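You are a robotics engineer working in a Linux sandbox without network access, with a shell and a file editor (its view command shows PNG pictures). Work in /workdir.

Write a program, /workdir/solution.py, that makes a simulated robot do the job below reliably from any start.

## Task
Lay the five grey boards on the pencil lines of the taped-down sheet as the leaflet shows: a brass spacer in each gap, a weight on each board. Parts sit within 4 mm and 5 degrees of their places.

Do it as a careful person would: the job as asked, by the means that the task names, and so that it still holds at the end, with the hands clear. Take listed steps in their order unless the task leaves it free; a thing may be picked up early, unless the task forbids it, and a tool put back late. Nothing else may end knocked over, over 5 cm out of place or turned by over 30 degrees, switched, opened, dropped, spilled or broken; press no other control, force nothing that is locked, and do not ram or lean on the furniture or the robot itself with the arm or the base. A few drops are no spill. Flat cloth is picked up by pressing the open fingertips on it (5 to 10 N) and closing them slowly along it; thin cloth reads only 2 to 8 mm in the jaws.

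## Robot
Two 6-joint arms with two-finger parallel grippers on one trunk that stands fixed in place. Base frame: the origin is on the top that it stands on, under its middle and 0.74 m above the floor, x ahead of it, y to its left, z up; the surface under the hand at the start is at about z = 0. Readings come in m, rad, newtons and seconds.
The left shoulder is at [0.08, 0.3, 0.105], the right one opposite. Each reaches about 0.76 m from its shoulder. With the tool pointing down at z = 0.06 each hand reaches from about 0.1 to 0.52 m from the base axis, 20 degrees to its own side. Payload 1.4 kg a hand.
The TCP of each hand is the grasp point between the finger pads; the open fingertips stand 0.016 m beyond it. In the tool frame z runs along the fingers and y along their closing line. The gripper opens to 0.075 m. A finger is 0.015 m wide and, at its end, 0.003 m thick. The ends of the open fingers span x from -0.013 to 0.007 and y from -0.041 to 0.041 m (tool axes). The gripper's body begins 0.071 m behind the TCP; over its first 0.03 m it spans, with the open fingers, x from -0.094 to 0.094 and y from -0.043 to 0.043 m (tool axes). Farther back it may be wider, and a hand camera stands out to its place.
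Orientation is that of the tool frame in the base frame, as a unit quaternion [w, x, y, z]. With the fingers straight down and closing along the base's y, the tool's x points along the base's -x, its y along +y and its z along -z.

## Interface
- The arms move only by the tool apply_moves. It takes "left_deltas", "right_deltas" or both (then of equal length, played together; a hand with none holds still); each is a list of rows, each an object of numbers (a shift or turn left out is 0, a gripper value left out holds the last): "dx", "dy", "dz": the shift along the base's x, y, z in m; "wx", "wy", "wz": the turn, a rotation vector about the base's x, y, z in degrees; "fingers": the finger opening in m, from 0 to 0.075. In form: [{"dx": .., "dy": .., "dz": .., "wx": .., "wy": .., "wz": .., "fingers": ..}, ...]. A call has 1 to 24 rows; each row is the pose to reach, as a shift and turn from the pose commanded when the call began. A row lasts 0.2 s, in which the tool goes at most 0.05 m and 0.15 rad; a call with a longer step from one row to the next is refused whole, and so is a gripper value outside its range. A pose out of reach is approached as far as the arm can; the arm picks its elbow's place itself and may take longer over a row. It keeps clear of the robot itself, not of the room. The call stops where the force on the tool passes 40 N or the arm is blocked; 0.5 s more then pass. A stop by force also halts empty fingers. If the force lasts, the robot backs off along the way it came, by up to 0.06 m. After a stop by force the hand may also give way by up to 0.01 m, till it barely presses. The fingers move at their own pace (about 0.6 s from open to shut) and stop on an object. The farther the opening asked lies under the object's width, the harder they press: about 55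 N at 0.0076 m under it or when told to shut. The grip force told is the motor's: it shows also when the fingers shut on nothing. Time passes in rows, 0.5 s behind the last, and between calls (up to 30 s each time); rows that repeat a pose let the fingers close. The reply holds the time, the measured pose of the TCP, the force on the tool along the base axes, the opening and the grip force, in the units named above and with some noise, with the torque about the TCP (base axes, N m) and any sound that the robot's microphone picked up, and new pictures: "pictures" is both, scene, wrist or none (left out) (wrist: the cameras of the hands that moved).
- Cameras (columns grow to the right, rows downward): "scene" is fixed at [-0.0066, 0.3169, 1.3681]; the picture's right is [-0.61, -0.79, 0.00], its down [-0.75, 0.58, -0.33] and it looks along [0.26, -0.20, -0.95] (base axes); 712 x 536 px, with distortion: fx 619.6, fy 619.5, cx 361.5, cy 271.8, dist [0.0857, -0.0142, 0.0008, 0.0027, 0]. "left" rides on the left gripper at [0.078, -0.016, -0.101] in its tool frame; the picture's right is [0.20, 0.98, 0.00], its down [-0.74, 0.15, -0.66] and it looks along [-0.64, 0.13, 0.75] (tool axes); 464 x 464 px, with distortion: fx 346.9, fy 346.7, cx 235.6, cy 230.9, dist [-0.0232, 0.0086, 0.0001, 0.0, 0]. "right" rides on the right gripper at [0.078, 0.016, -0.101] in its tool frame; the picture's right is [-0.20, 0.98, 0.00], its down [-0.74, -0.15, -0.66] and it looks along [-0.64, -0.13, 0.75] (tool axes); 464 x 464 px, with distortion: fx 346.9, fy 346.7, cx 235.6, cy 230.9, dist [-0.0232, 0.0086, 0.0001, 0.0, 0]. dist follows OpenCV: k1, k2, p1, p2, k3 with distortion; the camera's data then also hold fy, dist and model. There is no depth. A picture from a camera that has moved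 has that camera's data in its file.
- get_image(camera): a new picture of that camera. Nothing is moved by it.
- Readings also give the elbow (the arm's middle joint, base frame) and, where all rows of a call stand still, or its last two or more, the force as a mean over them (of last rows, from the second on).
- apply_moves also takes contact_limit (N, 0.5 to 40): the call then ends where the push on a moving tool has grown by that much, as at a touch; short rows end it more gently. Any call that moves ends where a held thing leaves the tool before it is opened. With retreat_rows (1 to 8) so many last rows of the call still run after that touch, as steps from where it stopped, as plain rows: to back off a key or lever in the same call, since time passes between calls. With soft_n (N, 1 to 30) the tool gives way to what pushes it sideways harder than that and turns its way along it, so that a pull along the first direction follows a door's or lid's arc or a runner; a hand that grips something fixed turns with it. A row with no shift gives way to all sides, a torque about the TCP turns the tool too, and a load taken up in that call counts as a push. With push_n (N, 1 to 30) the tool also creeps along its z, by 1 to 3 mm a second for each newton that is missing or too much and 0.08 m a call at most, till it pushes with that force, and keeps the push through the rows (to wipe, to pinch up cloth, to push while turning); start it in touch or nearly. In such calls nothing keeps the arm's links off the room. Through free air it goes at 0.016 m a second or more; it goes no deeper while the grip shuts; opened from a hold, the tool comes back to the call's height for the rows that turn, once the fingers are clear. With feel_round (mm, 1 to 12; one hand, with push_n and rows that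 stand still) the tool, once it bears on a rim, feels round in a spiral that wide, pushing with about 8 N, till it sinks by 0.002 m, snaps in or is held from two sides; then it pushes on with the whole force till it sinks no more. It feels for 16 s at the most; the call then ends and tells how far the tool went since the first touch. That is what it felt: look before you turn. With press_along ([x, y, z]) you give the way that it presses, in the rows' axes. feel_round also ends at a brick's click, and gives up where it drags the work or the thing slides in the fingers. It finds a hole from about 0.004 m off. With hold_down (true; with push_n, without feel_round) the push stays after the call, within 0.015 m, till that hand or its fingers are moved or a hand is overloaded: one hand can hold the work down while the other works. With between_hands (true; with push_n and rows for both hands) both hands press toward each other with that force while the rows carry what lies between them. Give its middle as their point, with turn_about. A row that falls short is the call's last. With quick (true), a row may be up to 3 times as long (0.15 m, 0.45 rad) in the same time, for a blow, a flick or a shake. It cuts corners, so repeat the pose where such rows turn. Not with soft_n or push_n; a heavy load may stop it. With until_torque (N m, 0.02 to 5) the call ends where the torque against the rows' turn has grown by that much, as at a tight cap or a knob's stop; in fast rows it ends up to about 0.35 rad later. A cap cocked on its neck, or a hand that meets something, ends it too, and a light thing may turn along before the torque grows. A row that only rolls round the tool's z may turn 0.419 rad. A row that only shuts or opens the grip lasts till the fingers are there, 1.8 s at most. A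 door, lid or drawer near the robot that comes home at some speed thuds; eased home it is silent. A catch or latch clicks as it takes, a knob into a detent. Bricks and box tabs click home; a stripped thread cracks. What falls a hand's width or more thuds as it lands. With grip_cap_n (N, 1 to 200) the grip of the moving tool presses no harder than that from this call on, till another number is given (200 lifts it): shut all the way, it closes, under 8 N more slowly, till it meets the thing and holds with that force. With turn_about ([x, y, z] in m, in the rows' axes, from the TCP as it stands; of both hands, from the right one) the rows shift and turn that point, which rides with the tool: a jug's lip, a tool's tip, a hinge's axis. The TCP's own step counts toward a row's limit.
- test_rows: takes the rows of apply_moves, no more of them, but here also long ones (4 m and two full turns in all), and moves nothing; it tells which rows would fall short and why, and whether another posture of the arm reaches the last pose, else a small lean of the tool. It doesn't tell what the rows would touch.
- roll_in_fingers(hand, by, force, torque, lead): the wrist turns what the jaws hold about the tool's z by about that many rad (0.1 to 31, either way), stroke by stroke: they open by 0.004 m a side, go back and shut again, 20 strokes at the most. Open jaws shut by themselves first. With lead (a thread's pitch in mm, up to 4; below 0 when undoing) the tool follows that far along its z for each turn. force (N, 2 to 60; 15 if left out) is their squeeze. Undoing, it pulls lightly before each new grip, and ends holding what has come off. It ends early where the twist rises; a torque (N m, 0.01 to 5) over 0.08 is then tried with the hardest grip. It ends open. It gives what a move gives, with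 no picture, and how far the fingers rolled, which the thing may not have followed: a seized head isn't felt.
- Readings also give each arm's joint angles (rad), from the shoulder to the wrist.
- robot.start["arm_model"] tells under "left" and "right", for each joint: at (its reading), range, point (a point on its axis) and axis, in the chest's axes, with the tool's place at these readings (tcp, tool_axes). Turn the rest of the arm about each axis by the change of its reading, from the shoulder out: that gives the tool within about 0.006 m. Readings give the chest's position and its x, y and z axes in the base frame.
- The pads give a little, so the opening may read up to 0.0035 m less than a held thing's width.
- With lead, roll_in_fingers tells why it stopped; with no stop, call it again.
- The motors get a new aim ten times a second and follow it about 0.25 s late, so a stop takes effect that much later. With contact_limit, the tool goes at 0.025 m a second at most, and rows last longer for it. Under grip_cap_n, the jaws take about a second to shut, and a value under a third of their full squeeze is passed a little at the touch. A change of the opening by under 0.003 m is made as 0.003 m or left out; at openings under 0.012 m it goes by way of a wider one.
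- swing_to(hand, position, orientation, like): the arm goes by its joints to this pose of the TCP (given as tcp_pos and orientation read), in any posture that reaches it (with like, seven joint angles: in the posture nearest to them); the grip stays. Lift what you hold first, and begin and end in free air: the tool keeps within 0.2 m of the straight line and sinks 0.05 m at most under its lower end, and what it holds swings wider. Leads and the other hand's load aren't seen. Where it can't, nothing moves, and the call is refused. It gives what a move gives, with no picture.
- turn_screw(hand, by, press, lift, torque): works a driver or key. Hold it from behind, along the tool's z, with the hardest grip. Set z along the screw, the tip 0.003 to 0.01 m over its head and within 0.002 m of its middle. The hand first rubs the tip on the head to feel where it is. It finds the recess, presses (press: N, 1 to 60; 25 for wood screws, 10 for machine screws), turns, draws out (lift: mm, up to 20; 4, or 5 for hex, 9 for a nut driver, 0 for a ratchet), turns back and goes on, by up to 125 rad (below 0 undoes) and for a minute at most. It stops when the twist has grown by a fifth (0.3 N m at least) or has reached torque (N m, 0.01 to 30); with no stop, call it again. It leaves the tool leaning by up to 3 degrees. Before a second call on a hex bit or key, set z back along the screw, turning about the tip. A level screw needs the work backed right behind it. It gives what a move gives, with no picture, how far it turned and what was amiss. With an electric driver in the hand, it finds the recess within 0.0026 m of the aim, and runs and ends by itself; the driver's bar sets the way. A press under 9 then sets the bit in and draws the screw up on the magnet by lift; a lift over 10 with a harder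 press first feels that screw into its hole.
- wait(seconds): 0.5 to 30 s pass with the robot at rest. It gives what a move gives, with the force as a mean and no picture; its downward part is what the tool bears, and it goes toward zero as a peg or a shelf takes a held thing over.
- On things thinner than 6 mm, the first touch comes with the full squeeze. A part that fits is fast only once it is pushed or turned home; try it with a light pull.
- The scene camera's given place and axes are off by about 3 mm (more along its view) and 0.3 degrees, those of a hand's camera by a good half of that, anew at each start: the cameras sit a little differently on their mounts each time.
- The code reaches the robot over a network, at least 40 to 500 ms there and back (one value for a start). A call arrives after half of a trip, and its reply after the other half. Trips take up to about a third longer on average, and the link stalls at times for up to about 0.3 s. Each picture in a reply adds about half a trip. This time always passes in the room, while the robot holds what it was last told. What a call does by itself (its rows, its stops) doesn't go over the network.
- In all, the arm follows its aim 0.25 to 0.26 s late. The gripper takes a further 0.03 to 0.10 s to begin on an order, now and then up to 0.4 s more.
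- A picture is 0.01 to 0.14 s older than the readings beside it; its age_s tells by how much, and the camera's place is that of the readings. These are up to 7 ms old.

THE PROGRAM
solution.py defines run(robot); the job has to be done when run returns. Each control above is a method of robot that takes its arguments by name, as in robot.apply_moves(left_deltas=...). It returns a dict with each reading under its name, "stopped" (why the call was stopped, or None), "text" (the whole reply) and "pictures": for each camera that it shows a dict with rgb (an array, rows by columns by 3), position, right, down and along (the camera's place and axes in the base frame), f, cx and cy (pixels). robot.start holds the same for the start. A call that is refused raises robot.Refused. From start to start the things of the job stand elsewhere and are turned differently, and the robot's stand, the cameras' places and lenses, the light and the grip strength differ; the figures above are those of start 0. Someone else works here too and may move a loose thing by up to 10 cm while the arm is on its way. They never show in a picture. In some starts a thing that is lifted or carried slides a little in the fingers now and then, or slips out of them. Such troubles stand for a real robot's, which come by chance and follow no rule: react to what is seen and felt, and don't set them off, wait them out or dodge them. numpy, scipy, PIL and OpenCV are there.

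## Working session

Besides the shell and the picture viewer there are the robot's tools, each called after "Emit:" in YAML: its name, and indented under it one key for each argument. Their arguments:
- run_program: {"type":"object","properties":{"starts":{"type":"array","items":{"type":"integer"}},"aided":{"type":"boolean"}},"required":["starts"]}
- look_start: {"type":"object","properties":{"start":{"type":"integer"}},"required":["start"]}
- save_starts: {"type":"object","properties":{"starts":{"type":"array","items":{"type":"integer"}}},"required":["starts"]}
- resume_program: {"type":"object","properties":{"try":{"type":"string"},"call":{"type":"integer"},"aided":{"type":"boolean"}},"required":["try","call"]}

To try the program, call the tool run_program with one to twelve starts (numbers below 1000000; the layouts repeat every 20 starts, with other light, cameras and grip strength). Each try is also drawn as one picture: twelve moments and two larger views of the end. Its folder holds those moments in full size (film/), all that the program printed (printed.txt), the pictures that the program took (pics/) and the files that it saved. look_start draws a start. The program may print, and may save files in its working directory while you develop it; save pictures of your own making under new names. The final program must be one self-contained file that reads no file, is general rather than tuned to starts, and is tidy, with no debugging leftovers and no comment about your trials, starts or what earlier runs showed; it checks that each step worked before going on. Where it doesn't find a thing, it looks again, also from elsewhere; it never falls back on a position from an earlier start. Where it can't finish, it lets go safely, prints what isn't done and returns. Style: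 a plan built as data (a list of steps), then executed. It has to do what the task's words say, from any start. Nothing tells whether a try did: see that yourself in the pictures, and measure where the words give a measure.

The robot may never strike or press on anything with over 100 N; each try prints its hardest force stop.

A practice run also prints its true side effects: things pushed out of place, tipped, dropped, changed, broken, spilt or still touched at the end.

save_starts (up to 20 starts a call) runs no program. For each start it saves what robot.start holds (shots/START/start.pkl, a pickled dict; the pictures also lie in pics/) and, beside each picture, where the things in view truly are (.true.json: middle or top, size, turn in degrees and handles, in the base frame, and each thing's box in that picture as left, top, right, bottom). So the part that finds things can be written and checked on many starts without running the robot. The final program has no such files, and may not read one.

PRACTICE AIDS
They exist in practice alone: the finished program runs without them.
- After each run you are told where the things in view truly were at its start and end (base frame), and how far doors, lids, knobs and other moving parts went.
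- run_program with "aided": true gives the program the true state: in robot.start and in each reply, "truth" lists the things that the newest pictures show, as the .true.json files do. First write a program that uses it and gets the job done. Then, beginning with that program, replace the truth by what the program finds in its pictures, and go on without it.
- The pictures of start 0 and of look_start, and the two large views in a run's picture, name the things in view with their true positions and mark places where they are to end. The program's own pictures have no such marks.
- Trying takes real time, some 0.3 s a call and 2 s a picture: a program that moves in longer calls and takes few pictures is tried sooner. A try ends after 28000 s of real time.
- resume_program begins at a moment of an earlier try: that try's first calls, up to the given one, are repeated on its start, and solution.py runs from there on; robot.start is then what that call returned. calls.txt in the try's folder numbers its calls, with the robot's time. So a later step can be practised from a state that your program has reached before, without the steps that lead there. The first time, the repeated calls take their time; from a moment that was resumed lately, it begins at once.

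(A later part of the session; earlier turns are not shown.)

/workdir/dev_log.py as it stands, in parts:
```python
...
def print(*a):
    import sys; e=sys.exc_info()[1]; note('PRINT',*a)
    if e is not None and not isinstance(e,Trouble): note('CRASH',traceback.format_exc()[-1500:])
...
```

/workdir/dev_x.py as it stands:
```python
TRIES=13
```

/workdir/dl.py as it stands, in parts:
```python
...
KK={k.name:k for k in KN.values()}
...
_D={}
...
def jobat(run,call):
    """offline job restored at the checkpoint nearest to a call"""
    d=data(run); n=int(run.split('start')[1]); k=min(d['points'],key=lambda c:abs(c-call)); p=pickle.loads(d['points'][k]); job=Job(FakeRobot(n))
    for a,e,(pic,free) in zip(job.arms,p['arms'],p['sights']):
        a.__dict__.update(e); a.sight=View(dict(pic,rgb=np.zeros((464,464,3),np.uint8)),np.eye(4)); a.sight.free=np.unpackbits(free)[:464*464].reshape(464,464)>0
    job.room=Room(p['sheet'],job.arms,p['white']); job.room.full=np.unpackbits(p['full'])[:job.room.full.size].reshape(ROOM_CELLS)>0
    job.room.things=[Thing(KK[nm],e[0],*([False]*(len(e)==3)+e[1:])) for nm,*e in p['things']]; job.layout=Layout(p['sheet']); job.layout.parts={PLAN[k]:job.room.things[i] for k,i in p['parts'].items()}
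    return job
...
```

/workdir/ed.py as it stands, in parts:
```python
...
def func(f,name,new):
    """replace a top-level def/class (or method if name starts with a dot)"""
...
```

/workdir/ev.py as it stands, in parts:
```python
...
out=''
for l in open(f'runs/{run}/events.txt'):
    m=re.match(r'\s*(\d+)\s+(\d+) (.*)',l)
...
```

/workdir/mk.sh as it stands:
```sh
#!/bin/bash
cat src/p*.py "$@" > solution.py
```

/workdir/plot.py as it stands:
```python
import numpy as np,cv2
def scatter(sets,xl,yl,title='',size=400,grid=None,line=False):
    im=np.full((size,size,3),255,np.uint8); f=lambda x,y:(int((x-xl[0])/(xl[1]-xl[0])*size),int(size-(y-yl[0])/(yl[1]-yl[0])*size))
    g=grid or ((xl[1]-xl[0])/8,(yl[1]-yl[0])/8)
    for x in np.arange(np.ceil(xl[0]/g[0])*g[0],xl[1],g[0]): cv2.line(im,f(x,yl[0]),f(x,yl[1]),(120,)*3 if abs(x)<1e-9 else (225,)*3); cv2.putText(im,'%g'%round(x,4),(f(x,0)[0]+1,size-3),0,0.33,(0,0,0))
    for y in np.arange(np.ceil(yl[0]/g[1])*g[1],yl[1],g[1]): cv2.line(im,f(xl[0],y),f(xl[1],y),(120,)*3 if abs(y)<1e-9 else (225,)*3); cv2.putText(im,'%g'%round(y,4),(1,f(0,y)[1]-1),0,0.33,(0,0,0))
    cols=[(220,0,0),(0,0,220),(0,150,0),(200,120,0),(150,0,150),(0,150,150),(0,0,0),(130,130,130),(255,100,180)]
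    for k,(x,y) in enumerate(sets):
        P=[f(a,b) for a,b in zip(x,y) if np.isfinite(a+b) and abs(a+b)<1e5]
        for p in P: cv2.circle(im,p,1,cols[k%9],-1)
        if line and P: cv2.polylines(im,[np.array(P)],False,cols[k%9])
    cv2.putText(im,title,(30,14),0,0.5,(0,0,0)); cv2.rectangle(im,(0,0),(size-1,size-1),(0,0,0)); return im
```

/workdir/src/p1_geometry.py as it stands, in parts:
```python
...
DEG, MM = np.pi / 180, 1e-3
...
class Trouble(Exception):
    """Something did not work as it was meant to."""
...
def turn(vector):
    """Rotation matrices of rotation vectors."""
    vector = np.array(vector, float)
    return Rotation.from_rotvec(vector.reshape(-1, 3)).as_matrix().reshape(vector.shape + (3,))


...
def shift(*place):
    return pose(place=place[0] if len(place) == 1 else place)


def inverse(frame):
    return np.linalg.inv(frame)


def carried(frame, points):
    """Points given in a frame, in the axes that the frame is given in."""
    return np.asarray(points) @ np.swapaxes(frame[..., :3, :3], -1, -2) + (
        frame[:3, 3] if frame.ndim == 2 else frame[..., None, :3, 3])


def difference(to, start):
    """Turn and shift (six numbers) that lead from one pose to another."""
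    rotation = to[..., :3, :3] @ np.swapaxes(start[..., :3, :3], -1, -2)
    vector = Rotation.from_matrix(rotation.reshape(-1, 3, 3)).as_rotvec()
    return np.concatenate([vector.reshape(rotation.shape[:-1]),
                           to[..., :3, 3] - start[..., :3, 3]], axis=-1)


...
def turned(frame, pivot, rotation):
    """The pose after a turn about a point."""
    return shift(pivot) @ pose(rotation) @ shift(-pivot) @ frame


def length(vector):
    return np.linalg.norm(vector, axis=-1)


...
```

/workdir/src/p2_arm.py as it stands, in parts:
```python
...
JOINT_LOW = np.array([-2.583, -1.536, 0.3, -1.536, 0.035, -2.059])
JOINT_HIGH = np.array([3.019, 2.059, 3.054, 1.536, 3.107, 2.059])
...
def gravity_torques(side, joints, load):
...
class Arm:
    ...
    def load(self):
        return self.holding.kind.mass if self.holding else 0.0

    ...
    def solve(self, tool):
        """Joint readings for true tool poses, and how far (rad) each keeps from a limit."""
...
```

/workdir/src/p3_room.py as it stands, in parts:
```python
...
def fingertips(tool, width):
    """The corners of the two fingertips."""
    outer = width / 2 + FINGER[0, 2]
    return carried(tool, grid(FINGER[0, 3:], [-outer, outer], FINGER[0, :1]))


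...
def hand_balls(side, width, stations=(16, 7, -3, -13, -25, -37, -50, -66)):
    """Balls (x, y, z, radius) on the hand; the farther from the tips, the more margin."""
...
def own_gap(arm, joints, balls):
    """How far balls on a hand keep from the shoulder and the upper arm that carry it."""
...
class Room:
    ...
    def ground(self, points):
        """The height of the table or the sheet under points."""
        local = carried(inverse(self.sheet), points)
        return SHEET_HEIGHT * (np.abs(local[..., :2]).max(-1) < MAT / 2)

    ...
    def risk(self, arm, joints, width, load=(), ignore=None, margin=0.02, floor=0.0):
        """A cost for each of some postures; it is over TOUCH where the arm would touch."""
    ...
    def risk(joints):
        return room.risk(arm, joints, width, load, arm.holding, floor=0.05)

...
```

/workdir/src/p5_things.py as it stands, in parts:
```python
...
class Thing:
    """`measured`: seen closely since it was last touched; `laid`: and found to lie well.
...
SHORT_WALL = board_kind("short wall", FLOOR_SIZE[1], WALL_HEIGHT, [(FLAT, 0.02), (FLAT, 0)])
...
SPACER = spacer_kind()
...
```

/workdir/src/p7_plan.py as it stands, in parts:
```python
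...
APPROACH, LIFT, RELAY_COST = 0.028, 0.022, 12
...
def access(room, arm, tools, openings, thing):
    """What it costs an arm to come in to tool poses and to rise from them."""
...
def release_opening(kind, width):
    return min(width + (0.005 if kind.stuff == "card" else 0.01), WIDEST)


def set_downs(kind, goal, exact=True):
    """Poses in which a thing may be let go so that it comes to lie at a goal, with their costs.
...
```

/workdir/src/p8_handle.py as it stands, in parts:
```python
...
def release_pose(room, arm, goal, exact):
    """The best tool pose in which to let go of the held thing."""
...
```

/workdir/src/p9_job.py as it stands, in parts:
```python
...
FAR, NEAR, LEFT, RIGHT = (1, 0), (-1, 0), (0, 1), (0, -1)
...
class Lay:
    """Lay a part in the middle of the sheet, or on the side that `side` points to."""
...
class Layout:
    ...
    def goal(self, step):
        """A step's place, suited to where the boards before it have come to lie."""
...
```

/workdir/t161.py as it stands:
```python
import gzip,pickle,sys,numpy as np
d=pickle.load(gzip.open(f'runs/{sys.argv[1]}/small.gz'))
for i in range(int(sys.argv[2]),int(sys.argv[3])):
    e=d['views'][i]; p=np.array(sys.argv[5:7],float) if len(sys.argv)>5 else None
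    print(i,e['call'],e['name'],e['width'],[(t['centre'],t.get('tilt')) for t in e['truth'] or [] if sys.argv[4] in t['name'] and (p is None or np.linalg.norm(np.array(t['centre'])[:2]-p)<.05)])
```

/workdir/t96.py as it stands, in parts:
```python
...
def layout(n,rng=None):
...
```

```bash
cd /workdir && export OMP_NUM_THREADS=1 && grep -B6 -A4 "cannot be set down" runs/03[2-9]*/events.txt runs/04*/events.txt | sed -E 's#runs/0##; s#/events.txt##' | grep -v ADVANCE | cut -c1-170 | head -70; python ev.py 046_start245 330 620 110 | cut -c1-330; python t161.py 046_start245 133 150 "long wall" .375 .174 | grep "(\["
```

```text
35_start262-  528   1245 MOVE short wall [374.0 356.7 18.5] left cost 29 tilt 28 w 0.05 final
35_start262-  532   1251   fit locate short wall [158, 159] 0.91 [0.9 -0.4 -0.6] [-0.4 0.2 -0.1]
35_start262-  537   1264   picked, width 0.0491
35_start262-  539   1268   fit put short wall [160] 0.46 [0.6 0.5 -0.7] [-1.5 1.0 0.7]
35_start262-  542   1275   fit put short wall [161] 0.47 [0.3 0.1 -0.5] [-0.4 -0.8 0.2]
35_start262:  542   1275 PRINT lay short wall (near): the short wall cannot be set down as it is held
35_start262-  562   1312 stock 167 fbo lwa lwa lwe ssp ssp ssp ssp swa swa swe swe swe swe
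35_start262-  568   1327   fit locate short wall [167, 168] 0.58 [0.2 1.3 -0.1] [0.4 -0.6 -0.1]
35_start262-  568   1327   => fault 0.69 [-0.3 1.0 6.1] [-0.8 0.4 -0.1]
35_start262-  568   1327 REVIEW
--
38_start223-  435    948 MOVE spacer [152.9 -158.9 5.5] right cost 7 tilt 17 w 0.012 final
38_start223-  440    957   fit locate spacer [135, 136] 0.92 [0.3 -1.9 1.3] [0.4 -0.2 -0.2]
38_start223-  445    969   picked, width 0.0118
38_start223-  447    973   fit put spacer [137] 0.81 [0.6 -0.1 -0.2] [0.0 -0.2 -0.2]
38_start223-  452    984   fit put spacer [138] 0.81 [0.9 0.2 1.9] [-0.3 -1.7 0.0]
38_start223:  452    984 PRINT lay spacer (right): the spacer cannot be set down as it is held
38_start223-  455    988   fit put spacer [139] 0.83 [-0.2 -0.1 0.3] [0.2 -0.2 0.2]
38_start223-  459    996   fit put spacer [140] 0.86 [-0.4 -0.1 0.4] [0.2 -0.7 0.1]
38_start223-  463   1004   put
38_start223-  481   1042 stock 146 fbo lwa lwa lwe ssp ssp ssp ssp swa swa swe swe swe swe
--
38_start251-  232    499   fit locate long wall [73, 74] 0.83 [0.9 0.5 0.0] [1.2 0.0 0.1]
38_start251-  232    499   => fault 0.25 [-0.9 -0.5 0.0] [-1.2 -0.0 0.1]
38_start251-  232    499 MOVE long wall [471.0 595.4 22.1] left cost 14 tilt 20 w 0.05 final
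38_start251-  237    508   fit locate long wall [75, 76] 0.91 [0.5 -0.7 -1.4] [-0.5 0.1 -0.2]
38_start251-  243    522   picked, width 0.0495
38_start251:  243    522 PRINT lay long wall (left): the long wall cannot be set down as it is held
38_start251-  261    546 stock 81 fbo lwa lwa lwe ssp ssp ssp ssp swa swa swe swe swe swe
38_start251-  261    546 MOVE long wall [471.3 592.2 21.8] left cost 15 tilt 20 w 0.05 final
38_start251-  265    551   fit locate long wall [81, 82] 0.92 [-0.4 0.2 -0.4] [-0.2 0.0 -0.1]
--
46_start245-  446    923   => fault 0.58 [-0.2 0.8 -0.3] [-1.2 -0.4 -0.5]
46_start245-  446    923 MOVE spacer [656.5 26.8 8.0] left cost 60 tilt 47 w 0.012 final
46_start245-  451    934   fit locate spacer [136, 137] 0.81 [3.5 2.2 -1.6] [-0.2 0.1 0.1]
46_start245-  456    946   picked, width 0.0114
46_start245-  460    960   fit put spacer [138] 0.48 [0.4 0.1 -1.2] [-0.4 3.3 0.2]
46_start245:  460    960 PRINT lay spacer (near): the spacer cannot be set down as it is held
46_start245-  478    985 stock 143 fbo lwa lwa lwe ssp ssp ssp ssp swa swa swe swe swe swe
46_start245-  482    995   fit locate long wall [143, 144] 0.84 [-1.0 -4.7 -0.1] [-0.1 0.1 -2.1]
46_start245-  482    995   => fault 1.68 [0.5 5.8 -0.2] [0.1 -0.1 -2.0]
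 l106(.89,1mm,1°) w25.5 p108(.88,0mm,1°) p109(.86,0mm,0°) put l110(.87,3mm,2°) => 1.04 [-0.6 2.7 0.8] [1.9 -0.5 0.3]
352 spF: Lc9t38w26 l112(.90,1mm,2°) w25.5 p114(.75,1mm,2°) p115(.58,0mm,1°) put l116(.88,1mm,2°) => 0.64 [-0.6 1.0 0.8] [1.8 -0.1 -0.4]
374 spL: Lc10t27w26 l118(.89,3mm,2°) w25.5 p120(.88,2mm,1°) p121(.82,0mm,0°) put l122(.89,1mm,3°) => 0.32 [0.1 -0.6 0.0] [2.9 0.7 0.3]
397 spR: Rc26t39w26 l124(.84,2mm,2°) w25.5 p126(.77,1mm,1°) p127(.84,0mm,2°) put l128(.87,2mm,2°) => 0.84 [0.9 2.1 -0.3] [2.1 -0.2 -0.4]
425 spR: Lc8t43w12 l130(.90,1mm,2°) w11.7 p132(.57,0mm,0°) p133(.61,0mm,1°) put l134(.88,1mm,1°) => 0.58 [-0.2 0.8 -0.3] [-1.2 -0.4 -0.5]
446 spN: Lc60t47w12 l136(.81,4mm,0°) w11.4 p138(.48,1mm,3°) !the spacer cannot be set down as it is held stock14 l143(.84,5mm,2°) => 1.68 [0.5 5.8 -0.2] [0.1 -0.1 -2.0]
482 lowaR: l145(.84,0mm,0°) pushL[010]t7 l147(.80,1mm,1°) => 0.30 [-1.1 -0.5 -0.1] [0.8 0.2 -0.0]
500 REVIEW stock14 flagged 7 11 12 l153(.84,2mm,1°) => 1.07 [-0.2 3.7 -0.2] [-0.1 -0.1 0.1]
512 shwaF: l155(.87,1mm,0°) pushL[010]t20 l157(.90,1mm,1°) => 0.10 [0.1 -0.9 0.1] [0.7 0.0 -0.0]
530 REVIEW stock14 flagged 10 11 12 l163(.89,3mm,1°) => 0.26 [-1.0 -0.1 0.4] [2.1 -0.7 -0.1] l165(.85,1mm,2°) => 0.33 [0.2 -0.6 -0.1] [2.7 1.0 0.3] l167(.88,2mm,2°) => 0.09 [-0.1 0.0 0.1] [2.7 0.0 0.2] l169(.88,2mm,0°) => 0.20 [-0.5 0.4 -0.5] [0.5 0.8 -0.0]
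555 REVIEW stock14 flagged 10 11 12 l175(.85,0mm,2°) => 0.23 [-0.9 -0.3 0.3] [-0.2 -0.4 -0.0] l177(.85,2mm,5°) => 0.37 [-0.4 -1.0 -1.6] [-0.6 -2.8 0.2] l179(.90,1mm,8°) => 0.32 [0.5 0.1 0.1] [-4.8 0.9 0.1]
575 smweF: Lc2t30w18 l181(.92,1mm,4°) w16.9 p183(.84,1mm,0°) p184(.81,1mm,1°) put l185(.81,2mm,4°) => 0.52 [1.7 1.2 -0.1] [-0.1 -0.0 4.2]
598 smweL: Lc2t0w18 l187(.85,4mm,4°) w16.9 p189(.79,0mm,0°) p190(.76,0mm,0°) put l191(.79,2mm,5°) => 0.36 [0.1 -1.5 -0.0] [0.0 -0.0 -5.0]
620 smweR: Lc3t31w18
133 438 left 0.0117 [([0.374, 0.168, 0.013], 0)]
134 444 left 0.0746 [([0.374, 0.168, 0.013], 0)]
135 446 left 0.0746 [([0.374, 0.168, 0.013], 0)]
136 449 left 0.0746 [([0.374, 0.168, 0.013], 0)]
137 451 left 0.0746 [([0.374, 0.168, 0.013], 0)]
138 460 left 0.0114 [([0.374, 0.168, 0.013], 0)]
139 472 left 0.0749 [([0.374, 0.168, 0.013], 0)]
140 474 left 0.0749 [([0.374, 0.168, 0.013], 0)]
141 476 left 0.0749 [([0.374, 0.168, 0.013], 0)]
142 478 left 0.0749 [([0.374, 0.168, 0.013], 0)]
143 480 left 0.0749 [([0.374, 0.168, 0.013], 0)]
144 482 left 0.0749 [([0.374, 0.168, 0.013], 0)]
145 485 left 0.0749 [([0.374, 0.168, 0.013], 0)]
146 487 left 0.0749 [([0.374, 0.168, 0.013], 0)]
147 498 left 0.0749 [([0.375, 0.173, 0.013], 0)]
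148 500 left 0.0749 [([0.375, 0.173, 0.013], 0)]
149 502 left 0.0749 [([0.375, 0.173, 0.013], 0)]
```

```bash
cd /workdir && export OMP_NUM_THREADS=1 && cat > t169.py <<'E'
from dl import *
import gzip,dl
for run,call,vi,step,an in [('038_start223',435,138,Lay(SPACER,RIGHT),1),('046_start245',446,138,Lay(SPACER,NEAR),0),('035_start262',528,161,Lay(SHORT_WALL,NEAR),0)]:
    d=dl._D[run]=pickle.load(gzip.open(f'runs/{run}/small.gz')); job=jobat(run,call); arm=job.arms[an]; room=job.room; e=d['views'][vi]
    f=[f for f in d['fits'] if f[0]=='put' and f[2][0]==vi][0]; goal=job.layout.goal(step)
    room.things=[Thing(KK[n],p,laid=l) for n,p,l,h in e['things']]; th=[t for t,x in zip(room.things,e['things']) if x[3]][0]
    for held in f[3:5]:
        tools=goal@th.kind.symmetries@inverse(held); tips=fingertips(tools,.05); lifts=np.clip((room.ground(tips)+.003-tips[...,2]).max(-1),0,.006); tools=shift(np.multiply.outer(lifts,Z))@tools
        S=[arm.solve(x) for x in (tools,tools@shift(0,0,-.018),shift(0,0,LIFT)@tools)]; j=S[0][1].argmax(); op=release_opening(th.kind,e['width'])
        print(run,'slack',[round(float(s[1][j]),3) for s in S],'risk',[room.risk(arm,s[0][j:j+1],op,ignore=th).round().tolist() for s in S[:2]],'joints',(S[0][0][j]/DEG).round(),'own',own_gap(arm,S[0][0][j:j+1],hand_balls(arm.side,op)),own_gap(arm,S[1][0][j:j+1],hand_balls(arm.side,op)))
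print(JOINT_LOW/DEG,JOINT_HIGH/DEG)
E
python t169.py
```

```text
038_start223 slack [0.126, 0.099, 0.061] risk [[1.0], [0.0]] joints [ 53.  56.  40.  72. 104.  51.] own [0.2] [0.19]
038_start223 slack [0.075, 0.045, -0.052] risk [[0.0], [0.0]] joints [ 52.  59.  33.  77. 103.  51.] own [0.19] [0.19]
046_start245 slack [0.129, 0.062, 0.13] risk [[2.0], [0.0]] joints [ -16.    7.  124.   66.   43. -111.] own [0.13] [0.13]
046_start245 slack [0.059, -0.011, 0.059] risk [[11.0], [12.0]] joints [ -17.    9.  123.   69.   40. -115.] own [0.13] [0.14]
035_start262 slack [0.686, 0.729, 0.753] risk [[1029.0], [0.0]] joints [ 23.  -9. 136.  39.  60. -67.] own [0.12] [0.12]
035_start262 slack [0.698, 0.741, 0.755] risk [[1032.0], [0.0]] joints [ 23.  -8. 135.  39.  60. -67.] own [0.12] [0.12]
[-147.99  -88.01   17.19  -88.01    2.01 -117.97] [172.98 117.97 174.98  88.01 178.02 117.97]
```

```bash
cd /workdir && export OMP_NUM_THREADS=1 && grep -n -A6 "^def turned" src/p1_geometry.py && python - <<'E'
from ed import *
func('p8','release_pose','''def release_pose(room, arm, goal, exact):
    """The best tool pose in which to let go of the held thing; it leans a little if need be."""
    thing = arm.holding
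    frames, extra = set_downs(thing.kind, goal, exact)
    upright = frames[:, None] @ thing.kind.symmetries @ inverse(arm.held)
    nearness = 1 / (1 + 20 * length(goal[:3, 3] - thing.middle))
    extra = extra[:, None] + 2 * nearness * length(difference(upright, arm.tool)[..., :3])
    for leans in ([0 * X], 3 * DEG * np.array([X, Y, -X, -Y])):
        tools = np.array([turned(upright, goal[:3, 3], turn(lean)) for lean in leans])
        costs = access(room, arm, tools, release_opening(thing.kind, arm.width), thing) + extra
        if costs.min() < np.inf:
            return tools[np.unravel_index(costs.argmin(), costs.shape)]
    raise Trouble(f"the {thing.kind.name} cannot be set down as it is held")
''')
E
cat > t170.py <<'E'
from dl import *
import gzip,dl
for run,call,vi,step,an in [('038_start223',435,138,Lay(SPACER,RIGHT),1),('046_start245',446,138,Lay(SPACER,NEAR),0),('035_start262',528,161,Lay(SHORT_WALL,NEAR),0)]:
    d=dl._D[run]=pickle.load(gzip.open(f'runs/{run}/small.gz')); job=jobat(run,call); arm=job.arms[an]; room=job.room; e=d['views'][vi]
    f=[f for f in d['fits'] if f[0]=='put' and f[2][0]==vi][0]; goal=job.layout.goal(step)
    room.things=[Thing(KK[n],p,laid=l) for n,p,l,h in e['things']]; th=[t for t,x in zip(room.things,e['things']) if x[3]][0]
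    for held in f[3:5]:
        arm.holding,arm.held,arm.width,arm.tool=th,held,e['width'],e['tool']
        try: t=release_pose(room,arm,goal,True); print(run,'tilt %.1f'%(np.arccos(min(1,abs((t@held)[2,2])))/DEG),arm.solve(t)[1].round(3))
        except Trouble as x: print(run,x)
E
python t170.py; ./mk.sh dev_log.py dev_x.py && python -c "import solution" && awk 'length>100' src/*.py; grep -n -B2 -A3 "^def release_pose\|^def put(" src/p8_handle.py
```

```text
93:def turned(frame, pivot, rotation):
94-    """The pose after a turn about a point."""
95-    return shift(pivot) @ pose(rotation) @ shift(-pivot) @ frame
96-
97-
98-def length(vector):
99-    return np.linalg.norm(vector, axis=-1)
038_start223 tilt 0.0 0.126
038_start223 tilt 3.0 0.162
046_start245 tilt 0.0 0.129
046_start245 tilt 3.0 0.127
035_start262 tilt 0.0 0.669
035_start262 tilt 10.0 0.549
98-
99-
100:def release_pose(room, arm, goal, exact):
101-    """The best tool pose in which to let go of the held thing; it leans a little if need be."""
102-    thing = arm.holding
103-    frames, extra = set_downs(thing.kind, goal, exact)
--
113-
114-
115:def put(room, arm, goal, exact, chance):
116-    """Set the held thing down and withdraw."""
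117-    thing, drift = arm.holding, np.eye(4)
118-    travel(room, arm, raised(arm, arm.postures(release_pose(room, arm, goal, exact)), 0.035))
```

```bash
cd /workdir && export OMP_NUM_THREADS=1 && python t161.py 046_start245 122 133 "long wall" .375 .174 | grep "(\["; cat > t171.py <<'E'
from dl import *
import gzip
for run,c0 in [('046_start245',425),('036_start219',477),('038_start223',364),('043_start218',389),('043_start240',396),('044_start240',810),('043_start214',385),('040_start203',388)]:
    d=pickle.load(gzip.open(f'runs/{run}/small.gz')); print('==',run)
    ev=[]
    for i,e in enumerate(d['views']):
        if c0<e['call']<=c0+16 and 'drift' in e:
            p=e['tool'][:3,3]; ev.append((e['call'],'view %d z%.0f drift %s j %s'%(i,p[2]*1e3,((carried(e['drift'],p)-p)*1e3).round(1),(e['joints']/DEG).round())))
    for n,tag,load,sh,rest,goal,tool,gj,j,aim,trim,c in d['ease']:
        if c0<c<=c0+11: ev.append((c,'ease %s z%.0f miss %s tq %s'%(tag,tool[2,3]*1e3,(difference(tool,goal)[3:]*1e3).round(1),gravity_torques(1 if n=='left' else -1,j,load).round(2))))
    for c,s in sorted(ev)[1:]: print(c,s)
E
python t171.py | sed 's/  */ /g'
```

```text
122 395 left 0.0746 [([0.375, 0.172, 0.013], 0)]
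123 397 left 0.0746 [([0.375, 0.172, 0.013], 0)]
124 401 right 0.0749 [([0.375, 0.172, 0.013], 0)]
125 403 right 0.0749 [([0.375, 0.172, 0.013], 0)]
126 410 right 0.0255 [([0.375, 0.172, 0.013], 0)]
127 415 right 0.0255 [([0.375, 0.172, 0.013], 0)]
128 423 left 0.0746 [([0.375, 0.171, 0.013], 0)]
129 425 left 0.0746 [([0.375, 0.171, 0.013], 0)]
130 427 left 0.0746 [([0.375, 0.171, 0.013], 0)]
131 429 left 0.0746 [([0.375, 0.171, 0.013], 0)]
132 436 left 0.0117 [([0.374, 0.168, 0.013], 0)]
== 046_start245
429 view 131 z79 drift [-0.6 -0.8 -0.9] j [ 25. -23. 140. 22. 103. 21.]
431 ease pick z49 miss [ 1.1 -0.7 0.7] tq [ 0. 3.46 5.49 0.91 -0.07 -0. ]
432 ease pick z37 miss [-0.8 -0.8 -1.4] tq [ 0. 3.82 5.34 0.9 -0.07 -0. ]
434 ease pick z55 miss [-1.2 0.2 -4.6] tq [ 0. 3.97 5.82 0.99 -0.08 -0.01]
436 view 132 z73 drift [ 0.1 1.2 -0.2] j [ 23. -13. 136. 17. 104. 19.]
438 view 133 z45 drift [-0.7 0.6 0.4] j [ 22. -11. 140. 10. 103. 19.]
== 036_start219
481 view 141 z66 drift [-0.5 0. -0.2] j [ 16. 14. 101. 56. 91. 14.]
483 ease pick z50 miss [-1.7 -0.6 -0.9] tq [ 0. 7.39 5.02 0.11 -0.02 0. ]
484 ease pick z38 miss [-0.8 -1.7 0.9] tq [ 0. 7.5 4.97 0.12 -0.02 0. ]
486 ease pick z59 miss [-0.1 -1.1 -1.4] tq [ 0. 7.72 5.25 0.11 -0.02 0. ]
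488 view 142 z73 drift [-0.9 -0.2 -0.3] j [18. 15. 98. 59. 94. 14.]
490 view 143 z45 drift [-0.6 -0.3 0. ] j [ 18. 17. 103. 53. 94. 15.]
== 038_start223
368 view 112 z60 drift [-0.4 -0.4 -0.1] j [ 23. -19. 142. 16. 105. 16.]
370 ease pick z46 miss [-0.4 -0.5 -4.5] tq [ 0. 3.38 5.48 0.85 -0.08 0. ]
371 ease pick z50 miss [-1. -0.9 -0.7] tq [ 0. 3.31 5.52 0.86 -0.08 0. ]
372 ease pick z40 miss [ 1.5 -0.4 0.4] tq [ 0. 3.75 5.4 0.86 -0.08 0. ]
== 043_start218
395 view 117 z63 drift [-0.1 0.4 -0.8] j [ 61. 5. 118. 27. 122. 57.]
397 ease pick z49 miss [ 0.2 -0.9 -0.9] tq [ 0. 6.2 5.39 0.75 -0.15 -0.02]
398 ease pick z42 miss [-0.5 0.1 1.8] tq [ 0. 6.47 5.34 0.75 -0.15 -0.02]
400 ease pick z61 miss [-2.1 -2.5 -3.7] tq [ 0. 6.63 5.78 0.84 -0.18 -0.03]
402 view 118 z75 drift [ 0. -0. -0.7] j [ 60. 11. 108. 34. 125. 54.]
404 view 119 z49 drift [ 0.3 0.2 -0.9] j [ 61. 12. 112. 29. 125. 54.]
== 043_start240
402 view 124 z62 drift [-0.2 -0.1 -0.9] j [ 48. 9. 116. 16. 65. -30.]
404 ease pick z46 miss [-2.1 -0.7 -2.1] tq [ 0. 7.4 5.43 0.78 0.16 -0.01]
405 ease pick z48 miss [ 0.1 -0.1 -0.6] tq [ 0. 7.43 5.45 0.78 0.16 -0.01]
406 ease pick z39 miss [1.6 0.6 1.1] tq [ 0. 7.71 5.4 0.8 0.16 -0.01]
410 view 125 z73 drift [-0.3 -0.3 -0.4] j [ 47. 13. 108. 23. 61. -28.]
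412 view 126 z48 drift [-0.6 -0.7 -0.3] j [ 47. 15. 112. 17. 60. -28.]
== 044_start240
817 view 125 z59 drift [ 0.7 -1.2 -0.2] j [ 33. 33. 81. 35. 57. -42.]
819 ease pick z47 miss [ 1. -0.9 -0.1] tq [ 0. 10.61 5.61 0.64 0.2 -0. ]
820 ease pick z38 miss [ 1. -0.8 0.7] tq [ 0. 10.79 5.6 0.66 0.19 -0. ]
824 view 126 z73 drift [ 0.2 -1.6 0.3] j [ 34. 37. 73. 41. 55. -40.]
826 view 127 z50 drift [ 0.7 -1.8 -0.7] j [ 35. 38. 75. 37. 55. -40.]
== 043_start214
389 view 123 z67 drift [ 0.5 0.1 -0.4] j [12. 16. 98. 60. 90. 12.]
391 ease pick z53 miss [-0.4 1. 1.2] tq [ 0. 7.39 4.98 0.06 0.01 -0. ]
392 ease pick z38 miss [0.6 0.8 0.5] tq [ 0. 7.51 4.91 0.07 0.01 -0. ]
394 ease pick z57 miss [-1.6 -0.6 -2.9] tq [0. 7.69 5.17 0.04 0.01 0. ]
396 view 124 z72 drift [ 1.1 0.1 -0.4] j [13. 16. 98. 60. 91. 13.]
399 view 125 z45 drift [ 0.4 0.2 -0.5] j [ 13. 18. 101. 55. 91. 12.]
== 040_start203
392 view 121 z63 drift [ 1.1 -0.3 -0.4] j [ 52. 33. 82. 33. 59. -25.]
394 ease pick z47 miss [ 0.1 -1.2 -2.2] tq [ 0. 10.53 5.62 0.69 0.19 -0.02]
395 ease pick z49 miss [-0.2 0.5 0.2] tq [ 0. 10.53 5.64 0.7 0.19 -0.01]
396 ease pick z41 miss [0.1 0.4 2.3] tq [ 0. 10.74 5.64 0.71 0.19 -0.02]
398 ease pick z58 miss [ 1.3 -2.3 -4.6] tq [ 0. 11.08 5.96 0.77 0.24 -0.02]
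400 view 122 z78 drift [ 0.1 -0.6 -0.1] j [ 57. 30. 84. 28. 68. -26.]
404 view 123 z48 drift [ 0.1 0.2 -0.4] j [ 56. 31. 89. 20. 65. -26.]
```

Emit:
run_program:
  starts: [254,255,256,259,263,266,267,269]
  aided: true

```text
start 254: the program ran to its end; ended at 1637 s after 718 calls; force stops 0; side effects: none; picture: runs/047_start254/film.png
truly, at the start (base frame, m): grey floor board middle [0.515, -0.2, 0.061], turned 0.0 degrees; long wall board middle [0.472, 0.49, 0.021], turned -88.0 degrees; long wall board middle [0.472, 0.4, 0.021], turned -92.0 degrees; short wall board middle [0.329, 0.485, 0.021], turned -90.0 degrees; short wall board middle [0.322, 0.4, 0.021], turned -87.0 degrees; brass spacer middle [0.313, -0.017, 0.02], turned 113.0 degrees; brass spacer middle [0.374, -0.093, 0.014], turned -163.0 degrees; brass spacer middle [0.421, -0.235, 0.012], turned 109.0 degrees; large iron weight middle [0.214, -0.106, 0.022], turned -170.0 degrees; small iron weight middle [0.431, -0.043, 0.022], turned 153.0 degrees; small iron weight middle [0.427, -0.167, 0.022], turned 73.0 degrees; small iron weight middle [0.495, -0.057, 0.022], turned 57.0 degrees; small iron weight middle [0.561, -0.283, 0.022], turned 160.0 degrees; six-sided bottom board middle [0.33, -0.375, 0.059], turned -180.0 degrees; pressing pad middle [0.465, -0.375, 0.015], turned -90.0 degrees; small wall board middle [0.382, -0.515, 0.029], turned -90.0 degrees
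truly, at the end (base frame, m): grey floor board middle [0.374, 0.159, 0.013], turned -90.0 degrees; long wall board middle [0.376, 0.246, 0.013], turned -90.0 degrees; long wall board middle [0.375, 0.072, 0.013], turned -91.0 degrees; short wall board middle [0.277, 0.16, 0.013], turned 180.0 degrees; short wall board middle [0.471, 0.16, 0.013], turned 180.0 degrees; brass spacer middle [0.443, 0.16, 0.024], turned 180.0 degrees; brass spacer middle [0.376, 0.217, 0.024], turned -90.0 degrees; brass spacer middle [0.306, 0.16, 0.024], turned -180.0 degrees; brass spacer middle [0.374, 0.1, 0.024], turned 90.0 degrees; large iron weight middle [0.375, 0.16, 0.036], turned -161.0 degrees; small iron weight middle [0.473, 0.16, 0.036], turned 172.0 degrees; small iron weight middle [0.374, 0.071, 0.036], turned 86.0 degrees; small iron weight middle [0.375, 0.247, 0.036], turned 49.0 degrees; small iron weight middle [0.276, 0.162, 0.036], turned -150.0 degrees; small wall board middle [0.31, -0.515, 0.029], turned -90.0 degrees; six-sided bottom board middle [0.33, -0.375, 0.059], turned -180.0 degrees

start 255: the program ran to its end; ended at 2484 s after 958 calls; force stops 0; side effects: none; picture: runs/047_start255/film.png
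truly, at the start (base frame, m): grey floor board middle [0.515, -0.3, 0.061], turned 0.0 degrees; long wall board middle [0.472, 0.392, 0.021], turned -93.0 degrees; long wall board middle [0.467, 0.299, 0.021], turned -87.0 degrees; short wall board middle [0.327, 0.388, 0.021], turned -87.0 degrees; short wall board middle [0.319, 0.308, 0.021], turned -82.0 degrees; brass spacer middle [0.442, -0.329, 0.012], turned 59.0 degrees; brass spacer middle [0.559, -0.432, 0.012], turned 7.0 degrees; brass spacer middle [0.247, -0.202, 0.017], turned 80.0 degrees; brass spacer middle [0.404, -0.155, 0.012], turned 63.0 degrees; large iron weight middle [0.14, -0.19, 0.022], turned -177.0 degrees; small iron weight middle [0.317, -0.12, 0.022], turned 30.0 degrees; small iron weight middle [0.409, -0.235, 0.022], turned -120.0 degrees; small iron weight middle [0.566, -0.183, 0.022], turned 123.0 degrees; small iron weight middle [0.495, -0.124, 0.022], turned 11.0 degrees; six-sided bottom board middle [0.33, -0.475, 0.059], turned -180.0 degrees; pressing pad middle [0.465, -0.475, 0.015], turned -90.0 degrees
truly, at the end (base frame, m): grey floor board middle [0.375, 0.059, 0.013], turned -90.0 degrees; long wall board middle [0.374, 0.147, 0.013], turned -90.0 degrees; long wall board middle [0.374, -0.028, 0.013], turned -90.0 degrees; short wall board middle [0.278, 0.059, 0.013], turned 180.0 degrees; short wall board middle [0.472, 0.061, 0.013], turned 180.0 degrees; brass spacer middle [0.376, 0.118, 0.024], turned 90.0 degrees; brass spacer middle [0.306, 0.059, 0.024], turned 0.0 degrees; brass spacer middle [0.443, 0.059, 0.024], turned 180.0 degrees; brass spacer middle [0.373, 0.001, 0.024], turned 90.0 degrees; large iron weight middle [0.375, 0.06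, 0.036], turned -127.0 degrees; small iron weight middle [0.474, 0.06, 0.036], turned 68.0 degrees; small iron weight middle [0.375, 0.149, 0.036], turned -57.0 degrees; small iron weight middle [0.375, -0.03, 0.036], turned 12.0 degrees; six-sided bottom board middle [0.33, -0.475, 0.059], turned -180.0 degrees; small wall board middle [0.31, -0.615, 0.029], turned -90.0 degrees; small wall board middle [0.346, -0.615, 0.029], turned -90.0 degrees

start 256: the program ran to its end; ended at 2152 s after 865 calls; force stops 0; side effects: hex bottom was pushed out of place; picture: runs/047_start256/film.png
truly, at the start (base frame, m): grey floor board middle [0.418, -0.25, 0.061], turned 0.0 degrees; long wall board middle [0.366, 0.438, 0.021], turned -86.0 degrees; long wall board middle [0.369, 0.352, 0.021], turned -87.0 degrees; short wall board middle [0.218, 0.448, 0.021], turned -93.0 degrees; short wall board middle [0.215, 0.353, 0.021], turned -85.0 degrees; brass spacer middle [0.183, -0.096, 0.021], turned 101.0 degrees; brass spacer middle [0.213, -0.219, 0.021], turned -173.0 degrees; brass spacer middle [0.238, -0.314, 0.012], turned 97.0 degrees; brass spacer middle [0.019, -0.148, 0.012], turned 149.0 degrees; large iron weight middle [0.302, -0.125, 0.022], turned 180.0 degrees; small iron weight middle [0.335, -0.195, 0.022], turned -92.0 degrees; small iron weight middle [0.538, -0.162, 0.022], turned -123.0 degrees; small iron weight middle [0.375, -0.133, 0.022], turned 14.0 degrees; small iron weight middle [0.333, -0.283, 0.022], turned -13.0 degrees; pressing pad middle [0.365, -0.425, 0.015], turned -90.0 degrees; six-sided bottom board middle [0.23, -0.425, 0.059], turned -180.0 degrees
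truly, at the end (base frame, m): grey floor board middle [0.277, 0.11, 0.013], turned -90.0 degrees; long wall board middle [0.274, 0.197, 0.013], turned -90.0 degrees; long wall board middle [0.274, 0.023, 0.013], turned -90.0 degrees; short wall board middle [0.179, 0.11, 0.013], turned -180.0 degrees; short wall board middle [0.373, 0.11, 0.013], turned 180.0 degrees; brass spacer middle [0.344, 0.109, 0.024], turned -180.0 degrees; brass spacer middle [0.236, -0.315, 0.012], turned 96.0 degrees; brass spacer middle [0.019, -0.148, 0.012], turned 149.0 degrees; large iron weight middle [0.275, 0.11, 0.036], turned -179.0 degrees; small iron weight middle [0.335, -0.195, 0.022], turned -92.0 degrees; small iron weight middle [0.538, -0.162, 0.022], turned -123.0 degrees; small iron weight middle [0.375, -0.133, 0.022], turned 14.0 degrees; small iron weight middle [0.333, -0.283, 0.022], turned -13.0 degrees; small wall board middle [0.21, -0.565, 0.029], turned -90.0 degrees; small wall board middle [0.246, -0.565, 0.029], turned -90.0 degrees; small wall board middle [0.282, -0.565, 0.029], turned -90.0 degrees

start 259: the program ran to its end; ended at 1099 s after 491 calls; force stops 0; side effects: none; picture: runs/047_start259/film.png
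truly, at the start (base frame, m): grey floor board middle [0.515, -0.1, 0.061], turned 0.0 degrees; long wall board middle [0.472, 0.59, 0.021], turned -88.0 degrees; long wall board middle [0.465, 0.505, 0.021], turned -96.0 degrees; short wall board middle [0.322, 0.59, 0.021], turned -92.0 degrees; short wall board middle [0.32, 0.497, 0.021], turned -84.0 degrees; brass spacer middle [0.507, 0.033, 0.012], turned 45.0 degrees; brass spacer middle [0.172, -0.074, 0.012], turned -13.0 degrees; brass spacer middle [0.315, -0.058, 0.019], turned -90.0 degrees; brass spacer middle [0.395, -0.142, 0.012], turned -1.0 degrees; large iron weight middle [0.415, 0.02, 0.022], turned -139.0 degrees; small iron weight middle [0.446, -0.062, 0.022], turned -137.0 degrees; small iron weight middle [0.552, -0.179, 0.022], turned -128.0 degrees; small iron weight middle [0.386, -0.062, 0.022], turned 152.0 degrees; small iron weight middle [0.457, -0.166, 0.022], turned -32.0 degrees; six-sided bottom board middle [0.33, -0.275, 0.059], turned -180.0 degrees; pressing pad middle [0.465, -0.275, 0.015], turned -90.0 degrees
truly, at the end (base frame, m): grey floor board middle [0.374, 0.26, 0.013], turned -90.0 degrees; long wall board middle [0.375, 0.347, 0.013], turned -90.0 degrees; long wall board middle [0.375, 0.172, 0.013], turned -90.0 degrees; short wall board middle [0.277, 0.26, 0.013], turned 180.0 degrees; short wall board middle [0.472, 0.261, 0.013], turned 180.0 degrees; brass spacer middle [0.376, 0.2, 0.024], turned 90.0 degrees; brass spacer middle [0.376, 0.318, 0.024], turned 89.0 degrees; brass spacer middle [0.444, 0.261, 0.024], turned 0.0 degrees; brass spacer middle [0.306, 0.26, 0.024], turned 0.0 degrees; large iron weight middle [0.374, 0.26, 0.036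], turned -141.0 degrees; small iron weight middle [0.375, 0.349, 0.036], turned -127.0 degrees; small iron weight middle [0.275, 0.259, 0.036], turned -65.0 degrees; small iron weight middle [0.476, 0.261, 0.036], turned -155.0 degrees; small iron weight middle [0.376, 0.173, 0.036], turned 58.0 degrees; small wall board middle [0.31, -0.415, 0.029], turned -90.0 degrees; small wall board middle [0.346, -0.415, 0.029], turned -90.0 degrees

start 263: the program ran to its end; ended at 1347 s after 610 calls; force stops 0; side effects: none; picture: runs/047_start263/film.png
truly, at the start (base frame, m): grey floor board middle [0.515, -0.2, 0.061], turned 0.0 degrees; long wall board middle [0.472, 0.49, 0.021], turned -88.0 degrees; long wall board middle [0.472, 0.4, 0.021], turned -92.0 degrees; short wall board middle [0.313, 0.405, 0.021], turned -87.0 degrees; brass spacer middle [0.147, -0.164, 0.012], turned 87.0 degrees; brass spacer middle [0.367, -0.034, 0.013], turned -141.0 degrees; brass spacer middle [0.266, -0.148, 0.019], turned 103.0 degrees; brass spacer middle [0.625, -0.176, 0.012], turned 168.0 degrees; large iron weight middle [0.529, -0.09, 0.022], turned -96.0 degrees; small iron weight middle [0.457, -0.061, 0.022], turned 68.0 degrees; small iron weight middle [0.399, -0.266, 0.022], turned -40.0 degrees; small iron weight middle [0.189, -0.11, 0.022], turned -151.0 degrees; small iron weight middle [0.437, -0.118, 0.022], turned 15.0 degrees; six-sided bottom board middle [0.33, -0.375, 0.059], turned -180.0 degrees; pressing pad middle [0.465, -0.375, 0.015], turned -90.0 degrees; small wall board middle [0.418, -0.515, 0.029], turned -90.0 degrees
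truly, at the end (base frame, m): grey floor board middle [0.374, 0.161, 0.013], turned -90.0 degrees; long wall board middle [0.374, 0.248, 0.013], turned -90.0 degrees; long wall board middle [0.374, 0.074, 0.013], turned -90.0 degrees; short wall board middle [0.277, 0.16, 0.013], turned -180.0 degrees; short wall board middle [0.473, 0.16, 0.013], turned -180.0 degrees; brass spacer middle [0.375, 0.103, 0.024], turned 90.0 degrees; brass spacer middle [0.375, 0.22, 0.024], turned -90.0 degrees; brass spacer middle [0.444, 0.161, 0.024], turned -180.0 degrees; brass spacer middle [0.306, 0.161, 0.024], turned 179.0 degrees; large iron weight middle [0.376, 0.162, 0.036], turned -70.0 degrees; small iron weight middle [0.375, 0.25, 0.036], turned 67.0 degrees; small iron weight middle [0.376, 0.071, 0.036], turned -15.0 degrees; small iron weight middle [0.474, 0.16, 0.036], turned -104.0 degrees; small iron weight middle [0.276, 0.161, 0.036], turned 41.0 degrees; small wall board middle [0.31, -0.515, 0.029], turned -90.0 degrees; six-sided bottom board middle [0.33, -0.375, 0.059], turned -180.0 degrees

start 266: the program ran to its end; ended at 1224 s after 556 calls; force stops 0; side effects: none; picture: runs/047_start266/film.png
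truly, at the start (base frame, m): grey floor board middle [0.365, -0.2, 0.061], turned 0.0 degrees; long wall board middle [0.322, 0.49, 0.021], turned -88.0 degrees; long wall board middle [0.322, 0.4, 0.021], turned -92.0 degrees; short wall board middle [0.172, 0.49, 0.021], turned -91.0 degrees; short wall board middle [0.167, 0.406, 0.021], turned -83.0 degrees; brass spacer middle [0.258, -0.115, 0.012], turned 83.0 degrees; brass spacer middle [0.302, -0.195, 0.012], turned 178.0 degrees; brass spacer middle [-0.03, -0.193, 0.012], turned -155.0 degrees; brass spacer middle [0.417, -0.3, 0.012], turned 19.0 degrees; large iron weight middle [0.522, -0.161, 0.022], turned 145.0 degrees; small iron weight middle [0.485, -0.067, 0.022], turned -138.0 degrees; small iron weight middle [0.303, -0.271, 0.022], turned 32.0 degrees; small iron weight middle [0.276, -0.032, 0.022], turned 95.0 degrees; small iron weight middle [0.396, -0.101, 0.022], turned -77.0 degrees; leaflet middle [0.501, 0.193, 0.133], turned -90.0 degrees; pressing pad middle [0.315, -0.375, 0.015], turned -90.0 degrees
truly, at the end (base frame, m): grey floor board middle [0.225, 0.16, 0.013], turned -90.0 degrees; long wall board middle [0.225, 0.249, 0.013], turned -90.0 degrees; long wall board middle [0.225, 0.072, 0.013], turned -90.0 degrees; short wall board middle [0.127, 0.16, 0.013], turned 0.0 degrees; short wall board middle [0.322, 0.161, 0.013], turned 180.0 degrees; brass spacer middle [0.293, 0.16, 0.024], turned -180.0 degrees; brass spacer middle [0.225, 0.101, 0.024], turned 90.0 degrees; brass spacer middle [0.157, 0.161, 0.024], turned 0.0 degrees; brass spacer middle [0.226, 0.218, 0.024], turned 90.0 degrees; large iron weight middle [0.226, 0.16, 0.036], turned 169.0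 degrees; small iron weight middle [0.126, 0.16, 0.036], turned -74.0 degrees; small iron weight middle [0.225, 0.071, 0.036], turned 39.0 degrees; small iron weight middle [0.324, 0.16, 0.036], turned 123.0 degrees; small iron weight middle [0.226, 0.249, 0.036], turned -102.0 degrees; small wall board middle [0.16, -0.515, 0.029], turned -90.0 degrees; six-sided bottom board middle [0.18, -0.375, 0.059], turned -180.0 degrees

start 267: the program ran to its end; ended at 1218 s after 585 calls; force stops 0; side effects: none; picture: runs/047_start267/film.png
truly, at the start (base frame, m): grey floor board middle [0.465, -0.15, 0.061], turned 0.0 degrees; long wall board middle [0.429, 0.533, 0.021], turned -86.0 degrees; long wall board middle [0.419, 0.451, 0.021], turned -96.0 degrees; short wall board middle [0.279, 0.535, 0.021], turned -84.0 degrees; short wall board middle [0.272, 0.45, 0.021], turned -87.0 degrees; brass spacer middle [0.171, 0.037, 0.012], turned -100.0 degrees; brass spacer middle [0.152, -0.081, 0.012], turned 55.0 degrees; brass spacer middle [0.317, -0.087, 0.012], turned -180.0 degrees; brass spacer middle [0.549, -0.101, 0.012], turned -123.0 degrees; large iron weight middle [0.438, -0.038, 0.022], turned -102.0 degrees; small iron weight middle [0.372, -0.147, 0.022], turned -1.0 degrees; small iron weight middle [0.357, -0.086, 0.022], turned -133.0 degrees; small iron weight middle [0.35, 0.018, 0.022], turned 8.0 degrees; small iron weight middle [0.29, -0.219, 0.022], turned 168.0 degrees; pressing pad middle [0.415, -0.325, 0.015], turned -90.0 degrees; six-sided bottom board middle [0.28, -0.325, 0.059], turned -180.0 degrees
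truly, at the end (base frame, m): grey floor board middle [0.324, 0.21, 0.013], turned -89.0 degrees; long wall board middle [0.324, 0.297, 0.013], turned -90.0 degrees; long wall board middle [0.325, 0.123, 0.013], turned -90.0 degrees; short wall board middle [0.226, 0.21, 0.013], turned 180.0 degrees; short wall board middle [0.422, 0.211, 0.013], turned 0.0 degrees; brass spacer middle [0.256, 0.21, 0.024], turned -180.0 degrees; brass spacer middle [0.394, 0.209, 0.024], turned 180.0 degrees; brass spacer middle [0.325, 0.268, 0.024], turned 91.0 degrees; brass spacer middle [0.327, 0.151, 0.024], turned -90.0 degrees; large iron weight middle [0.325, 0.21, 0.036], turned -100.0 degrees; small iron weight middle [0.324, 0.121, 0.036], turned 27.0 degrees; small iron weight middle [0.325, 0.298, 0.036], turned -120.0 degrees; small iron weight middle [0.424, 0.209, 0.036], turned 34.0 degrees; small iron weight middle [0.225, 0.209, 0.036], turned -89.0 degrees; small wall board middle [0.26, -0.465, 0.029], turned -90.0 degrees; small wall board middle [0.296, -0.465, 0.029], turned -90.0 degrees

start 269: the program ran to its end; ended at 1462 s after 651 calls; force stops 0; side effects: none; picture: runs/047_start269/film.png
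truly, at the start (base frame, m): grey floor board middle [0.515, -0.3, 0.061], turned 0.0 degrees; long wall board middle [0.471, 0.385, 0.021], turned -90.0 degrees; long wall board middle [0.465, 0.306, 0.021], turned -85.0 degrees; short wall board middle [0.318, 0.394, 0.021], turned -83.0 degrees; short wall board middle [0.327, 0.309, 0.021], turned -90.0 degrees; brass spacer middle [0.583, -0.193, 0.012], turned -108.0 degrees; brass spacer middle [0.661, -0.183, 0.012], turned 162.0 degrees; brass spacer middle [0.206, -0.272, 0.012], turned 49.0 degrees; brass spacer middle [0.349, -0.358, 0.017], turned -162.0 degrees; large iron weight middle [0.403, -0.184, 0.022], turned 11.0 degrees; small iron weight middle [0.375, -0.121, 0.022], turned 153.0 degrees; small iron weight middle [0.148, -0.132, 0.022], turned 82.0 degrees; small iron weight middle [0.453, -0.257, 0.022], turned -52.0 degrees; six-sided bottom board middle [0.33, -0.475, 0.059], turned -180.0 degrees; pressing pad middle [0.465, -0.475, 0.015], turned -90.0 degrees; leaflet middle [0.644, 0.09, 0.133], turned -90.0 degrees
truly, at the end (base frame, m): grey floor board middle [0.374, 0.06, 0.013], turned -90.0 degrees; long wall board middle [0.374, 0.148, 0.013], turned -90.0 degrees; long wall board middle [0.374, -0.027, 0.013], turned -90.0 degrees; short wall board middle [0.275, 0.059, 0.013], turned -180.0 degrees; short wall board middle [0.471, 0.061, 0.013], turned -180.0 degrees; brass spacer middle [0.376, 0.12, 0.024], turned -90.0 degrees; brass spacer middle [0.306, 0.061, 0.024], turned 180.0 degrees; brass spacer middle [0.375, 0.002, 0.024], turned 90.0 degrees; brass spacer middle [0.441, 0.06, 0.024], turned 0.0 degrees; large iron weight middle [0.376, 0.06, 0.036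], turned 22.0 degrees; small iron weight middle [0.376, 0.15, 0.036], turned 153.0 degrees; small iron weight middle [0.476, 0.059, 0.036], turned -171.0 degrees; small iron weight middle [0.376, -0.029, 0.036], turned -49.0 degrees; small iron weight middle [0.277, 0.061, 0.036], turned 42.0 degrees; six-sided bottom board middle [0.33, -0.475, 0.059], turned -180.0 degrees; small wall board middle [0.31, -0.615, 0.029], turned -90.0 degrees
```

```bash
cd /workdir && export OMP_NUM_THREADS=1 && python t74.py 047 | head -8; python ev.py 047_start256 290 9999 70 | sed -E 's/NOWAY (left|right) \[[^]]*\] \[[^]]*\]/NW/g' | cut -c1-560
```

```text
                fbom    lwem    lwar    lwal    swaf    swan    sspf    sspl    sspr    sspn    swef    swel    swer    swen
047_start254 1.4/1.8 0.0/0.4 2.0/1.7 1.0/0.7 0.0/0.6 2.0/2.3 0.0/0.4 1.4/1.5 2.2/2.4 1.0/1.4 1.0/0.8 2.0/1.9 1.0/0.9 2.0/1.6
047_start255 1.0/1.0 0.0/0.5 2.2/2.3 1.4/0.7 1.4/2.4 1.4/1.3 1.0/1.6 1.0/1.5 2.2/1.6 1.4/1.8 0.0/0.8 0.0/0.5 1.0/1.3       -
047_start259 1.0/1.0 1.0/0.9 2.0/1.9 1.0/1.4 1.4/1.7 2.0/1.7 1.4/1.5 1.0/1.6 2.2/1.7 1.0/1.1 2.2/2.4 0.0/0.4 2.2/1.9 1.4/1.6
047_start263 1.4/1.3 2.2/2.5 1.0/1.2 2.2/2.6 2.0/2.3 2.0/1.9 1.4/1.5 2.0/2.3 1.0/1.1 1.4/1.3 0.0/0.7 1.0/0.7 1.0/1.6 1.0/1.3
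047_start266 0.0/0.6 1.0/1.1 2.0/2.7 3.0/2.3 1.4/1.5 2.0/2.7 0.0/0.7 1.0/0.7 1.0/0.8 1.0/0.7 0.0/0.6 1.0/1.5 0.0/0.7 0.0/0.2
047_start267 1.0/0.6 0.0/0.4 1.0/0.8 1.4/1.4 1.4/1.8 3.0/2.9 1.4/1.4 0.0/0.2 2.2/2.7 1.0/1.5 1.0/0.8 1.0/1.1 1.0/0.4 1.4/1.1
047_start269 1.0/1.5 1.0/0.7 1.4/1.3 2.2/2.0 1.0/1.5 4.1/3.1 2.0/2.0 2.2/1.9 0.0/1.1 1.4/2.3 2.2/1.9 1.4/0.9 1.0/1.5 1.4/1.5
 l98(.88,2mm,0°) w11.5 p100(.85,1mm,0°) p101(.85,1mm,1°) put l102(.81,1mm,5°) => 0.40 [0.3 -0.2 -0.4] [4.7 -0.2 0.2]
314 spL: Lc4t28w12 l104(.71,2mm,1°) w11.5 p106(.85,2mm,0°) p107(.85,0mm,0°) put l108(.91,1mm,1°) => 0.32 [-0.3 0.7 -0.1] [0.1 0.5 0.8]
341 spR: Rc9t9w26 l110(.93,1mm,1°) w33.1 p112(.00,0mm,0°) p113(.00,0mm,0°) put l114(.00,0mm,0°) !the spacer is not where it was thought to be stock13 l121(.30,0mm,0°) !the long wall is not where it was thought to be stock11 stock11 stock12 stock12 !no long wall was found stock12 stock12 stock12 stock12 !no long wall was found stock12 stock12 stock12 stock12 !no long wall was found !too many tries to lay long wall (left). !lay long wall (left), lay spacer (far), lay spacer (left), lay spacer  END 332 views
```

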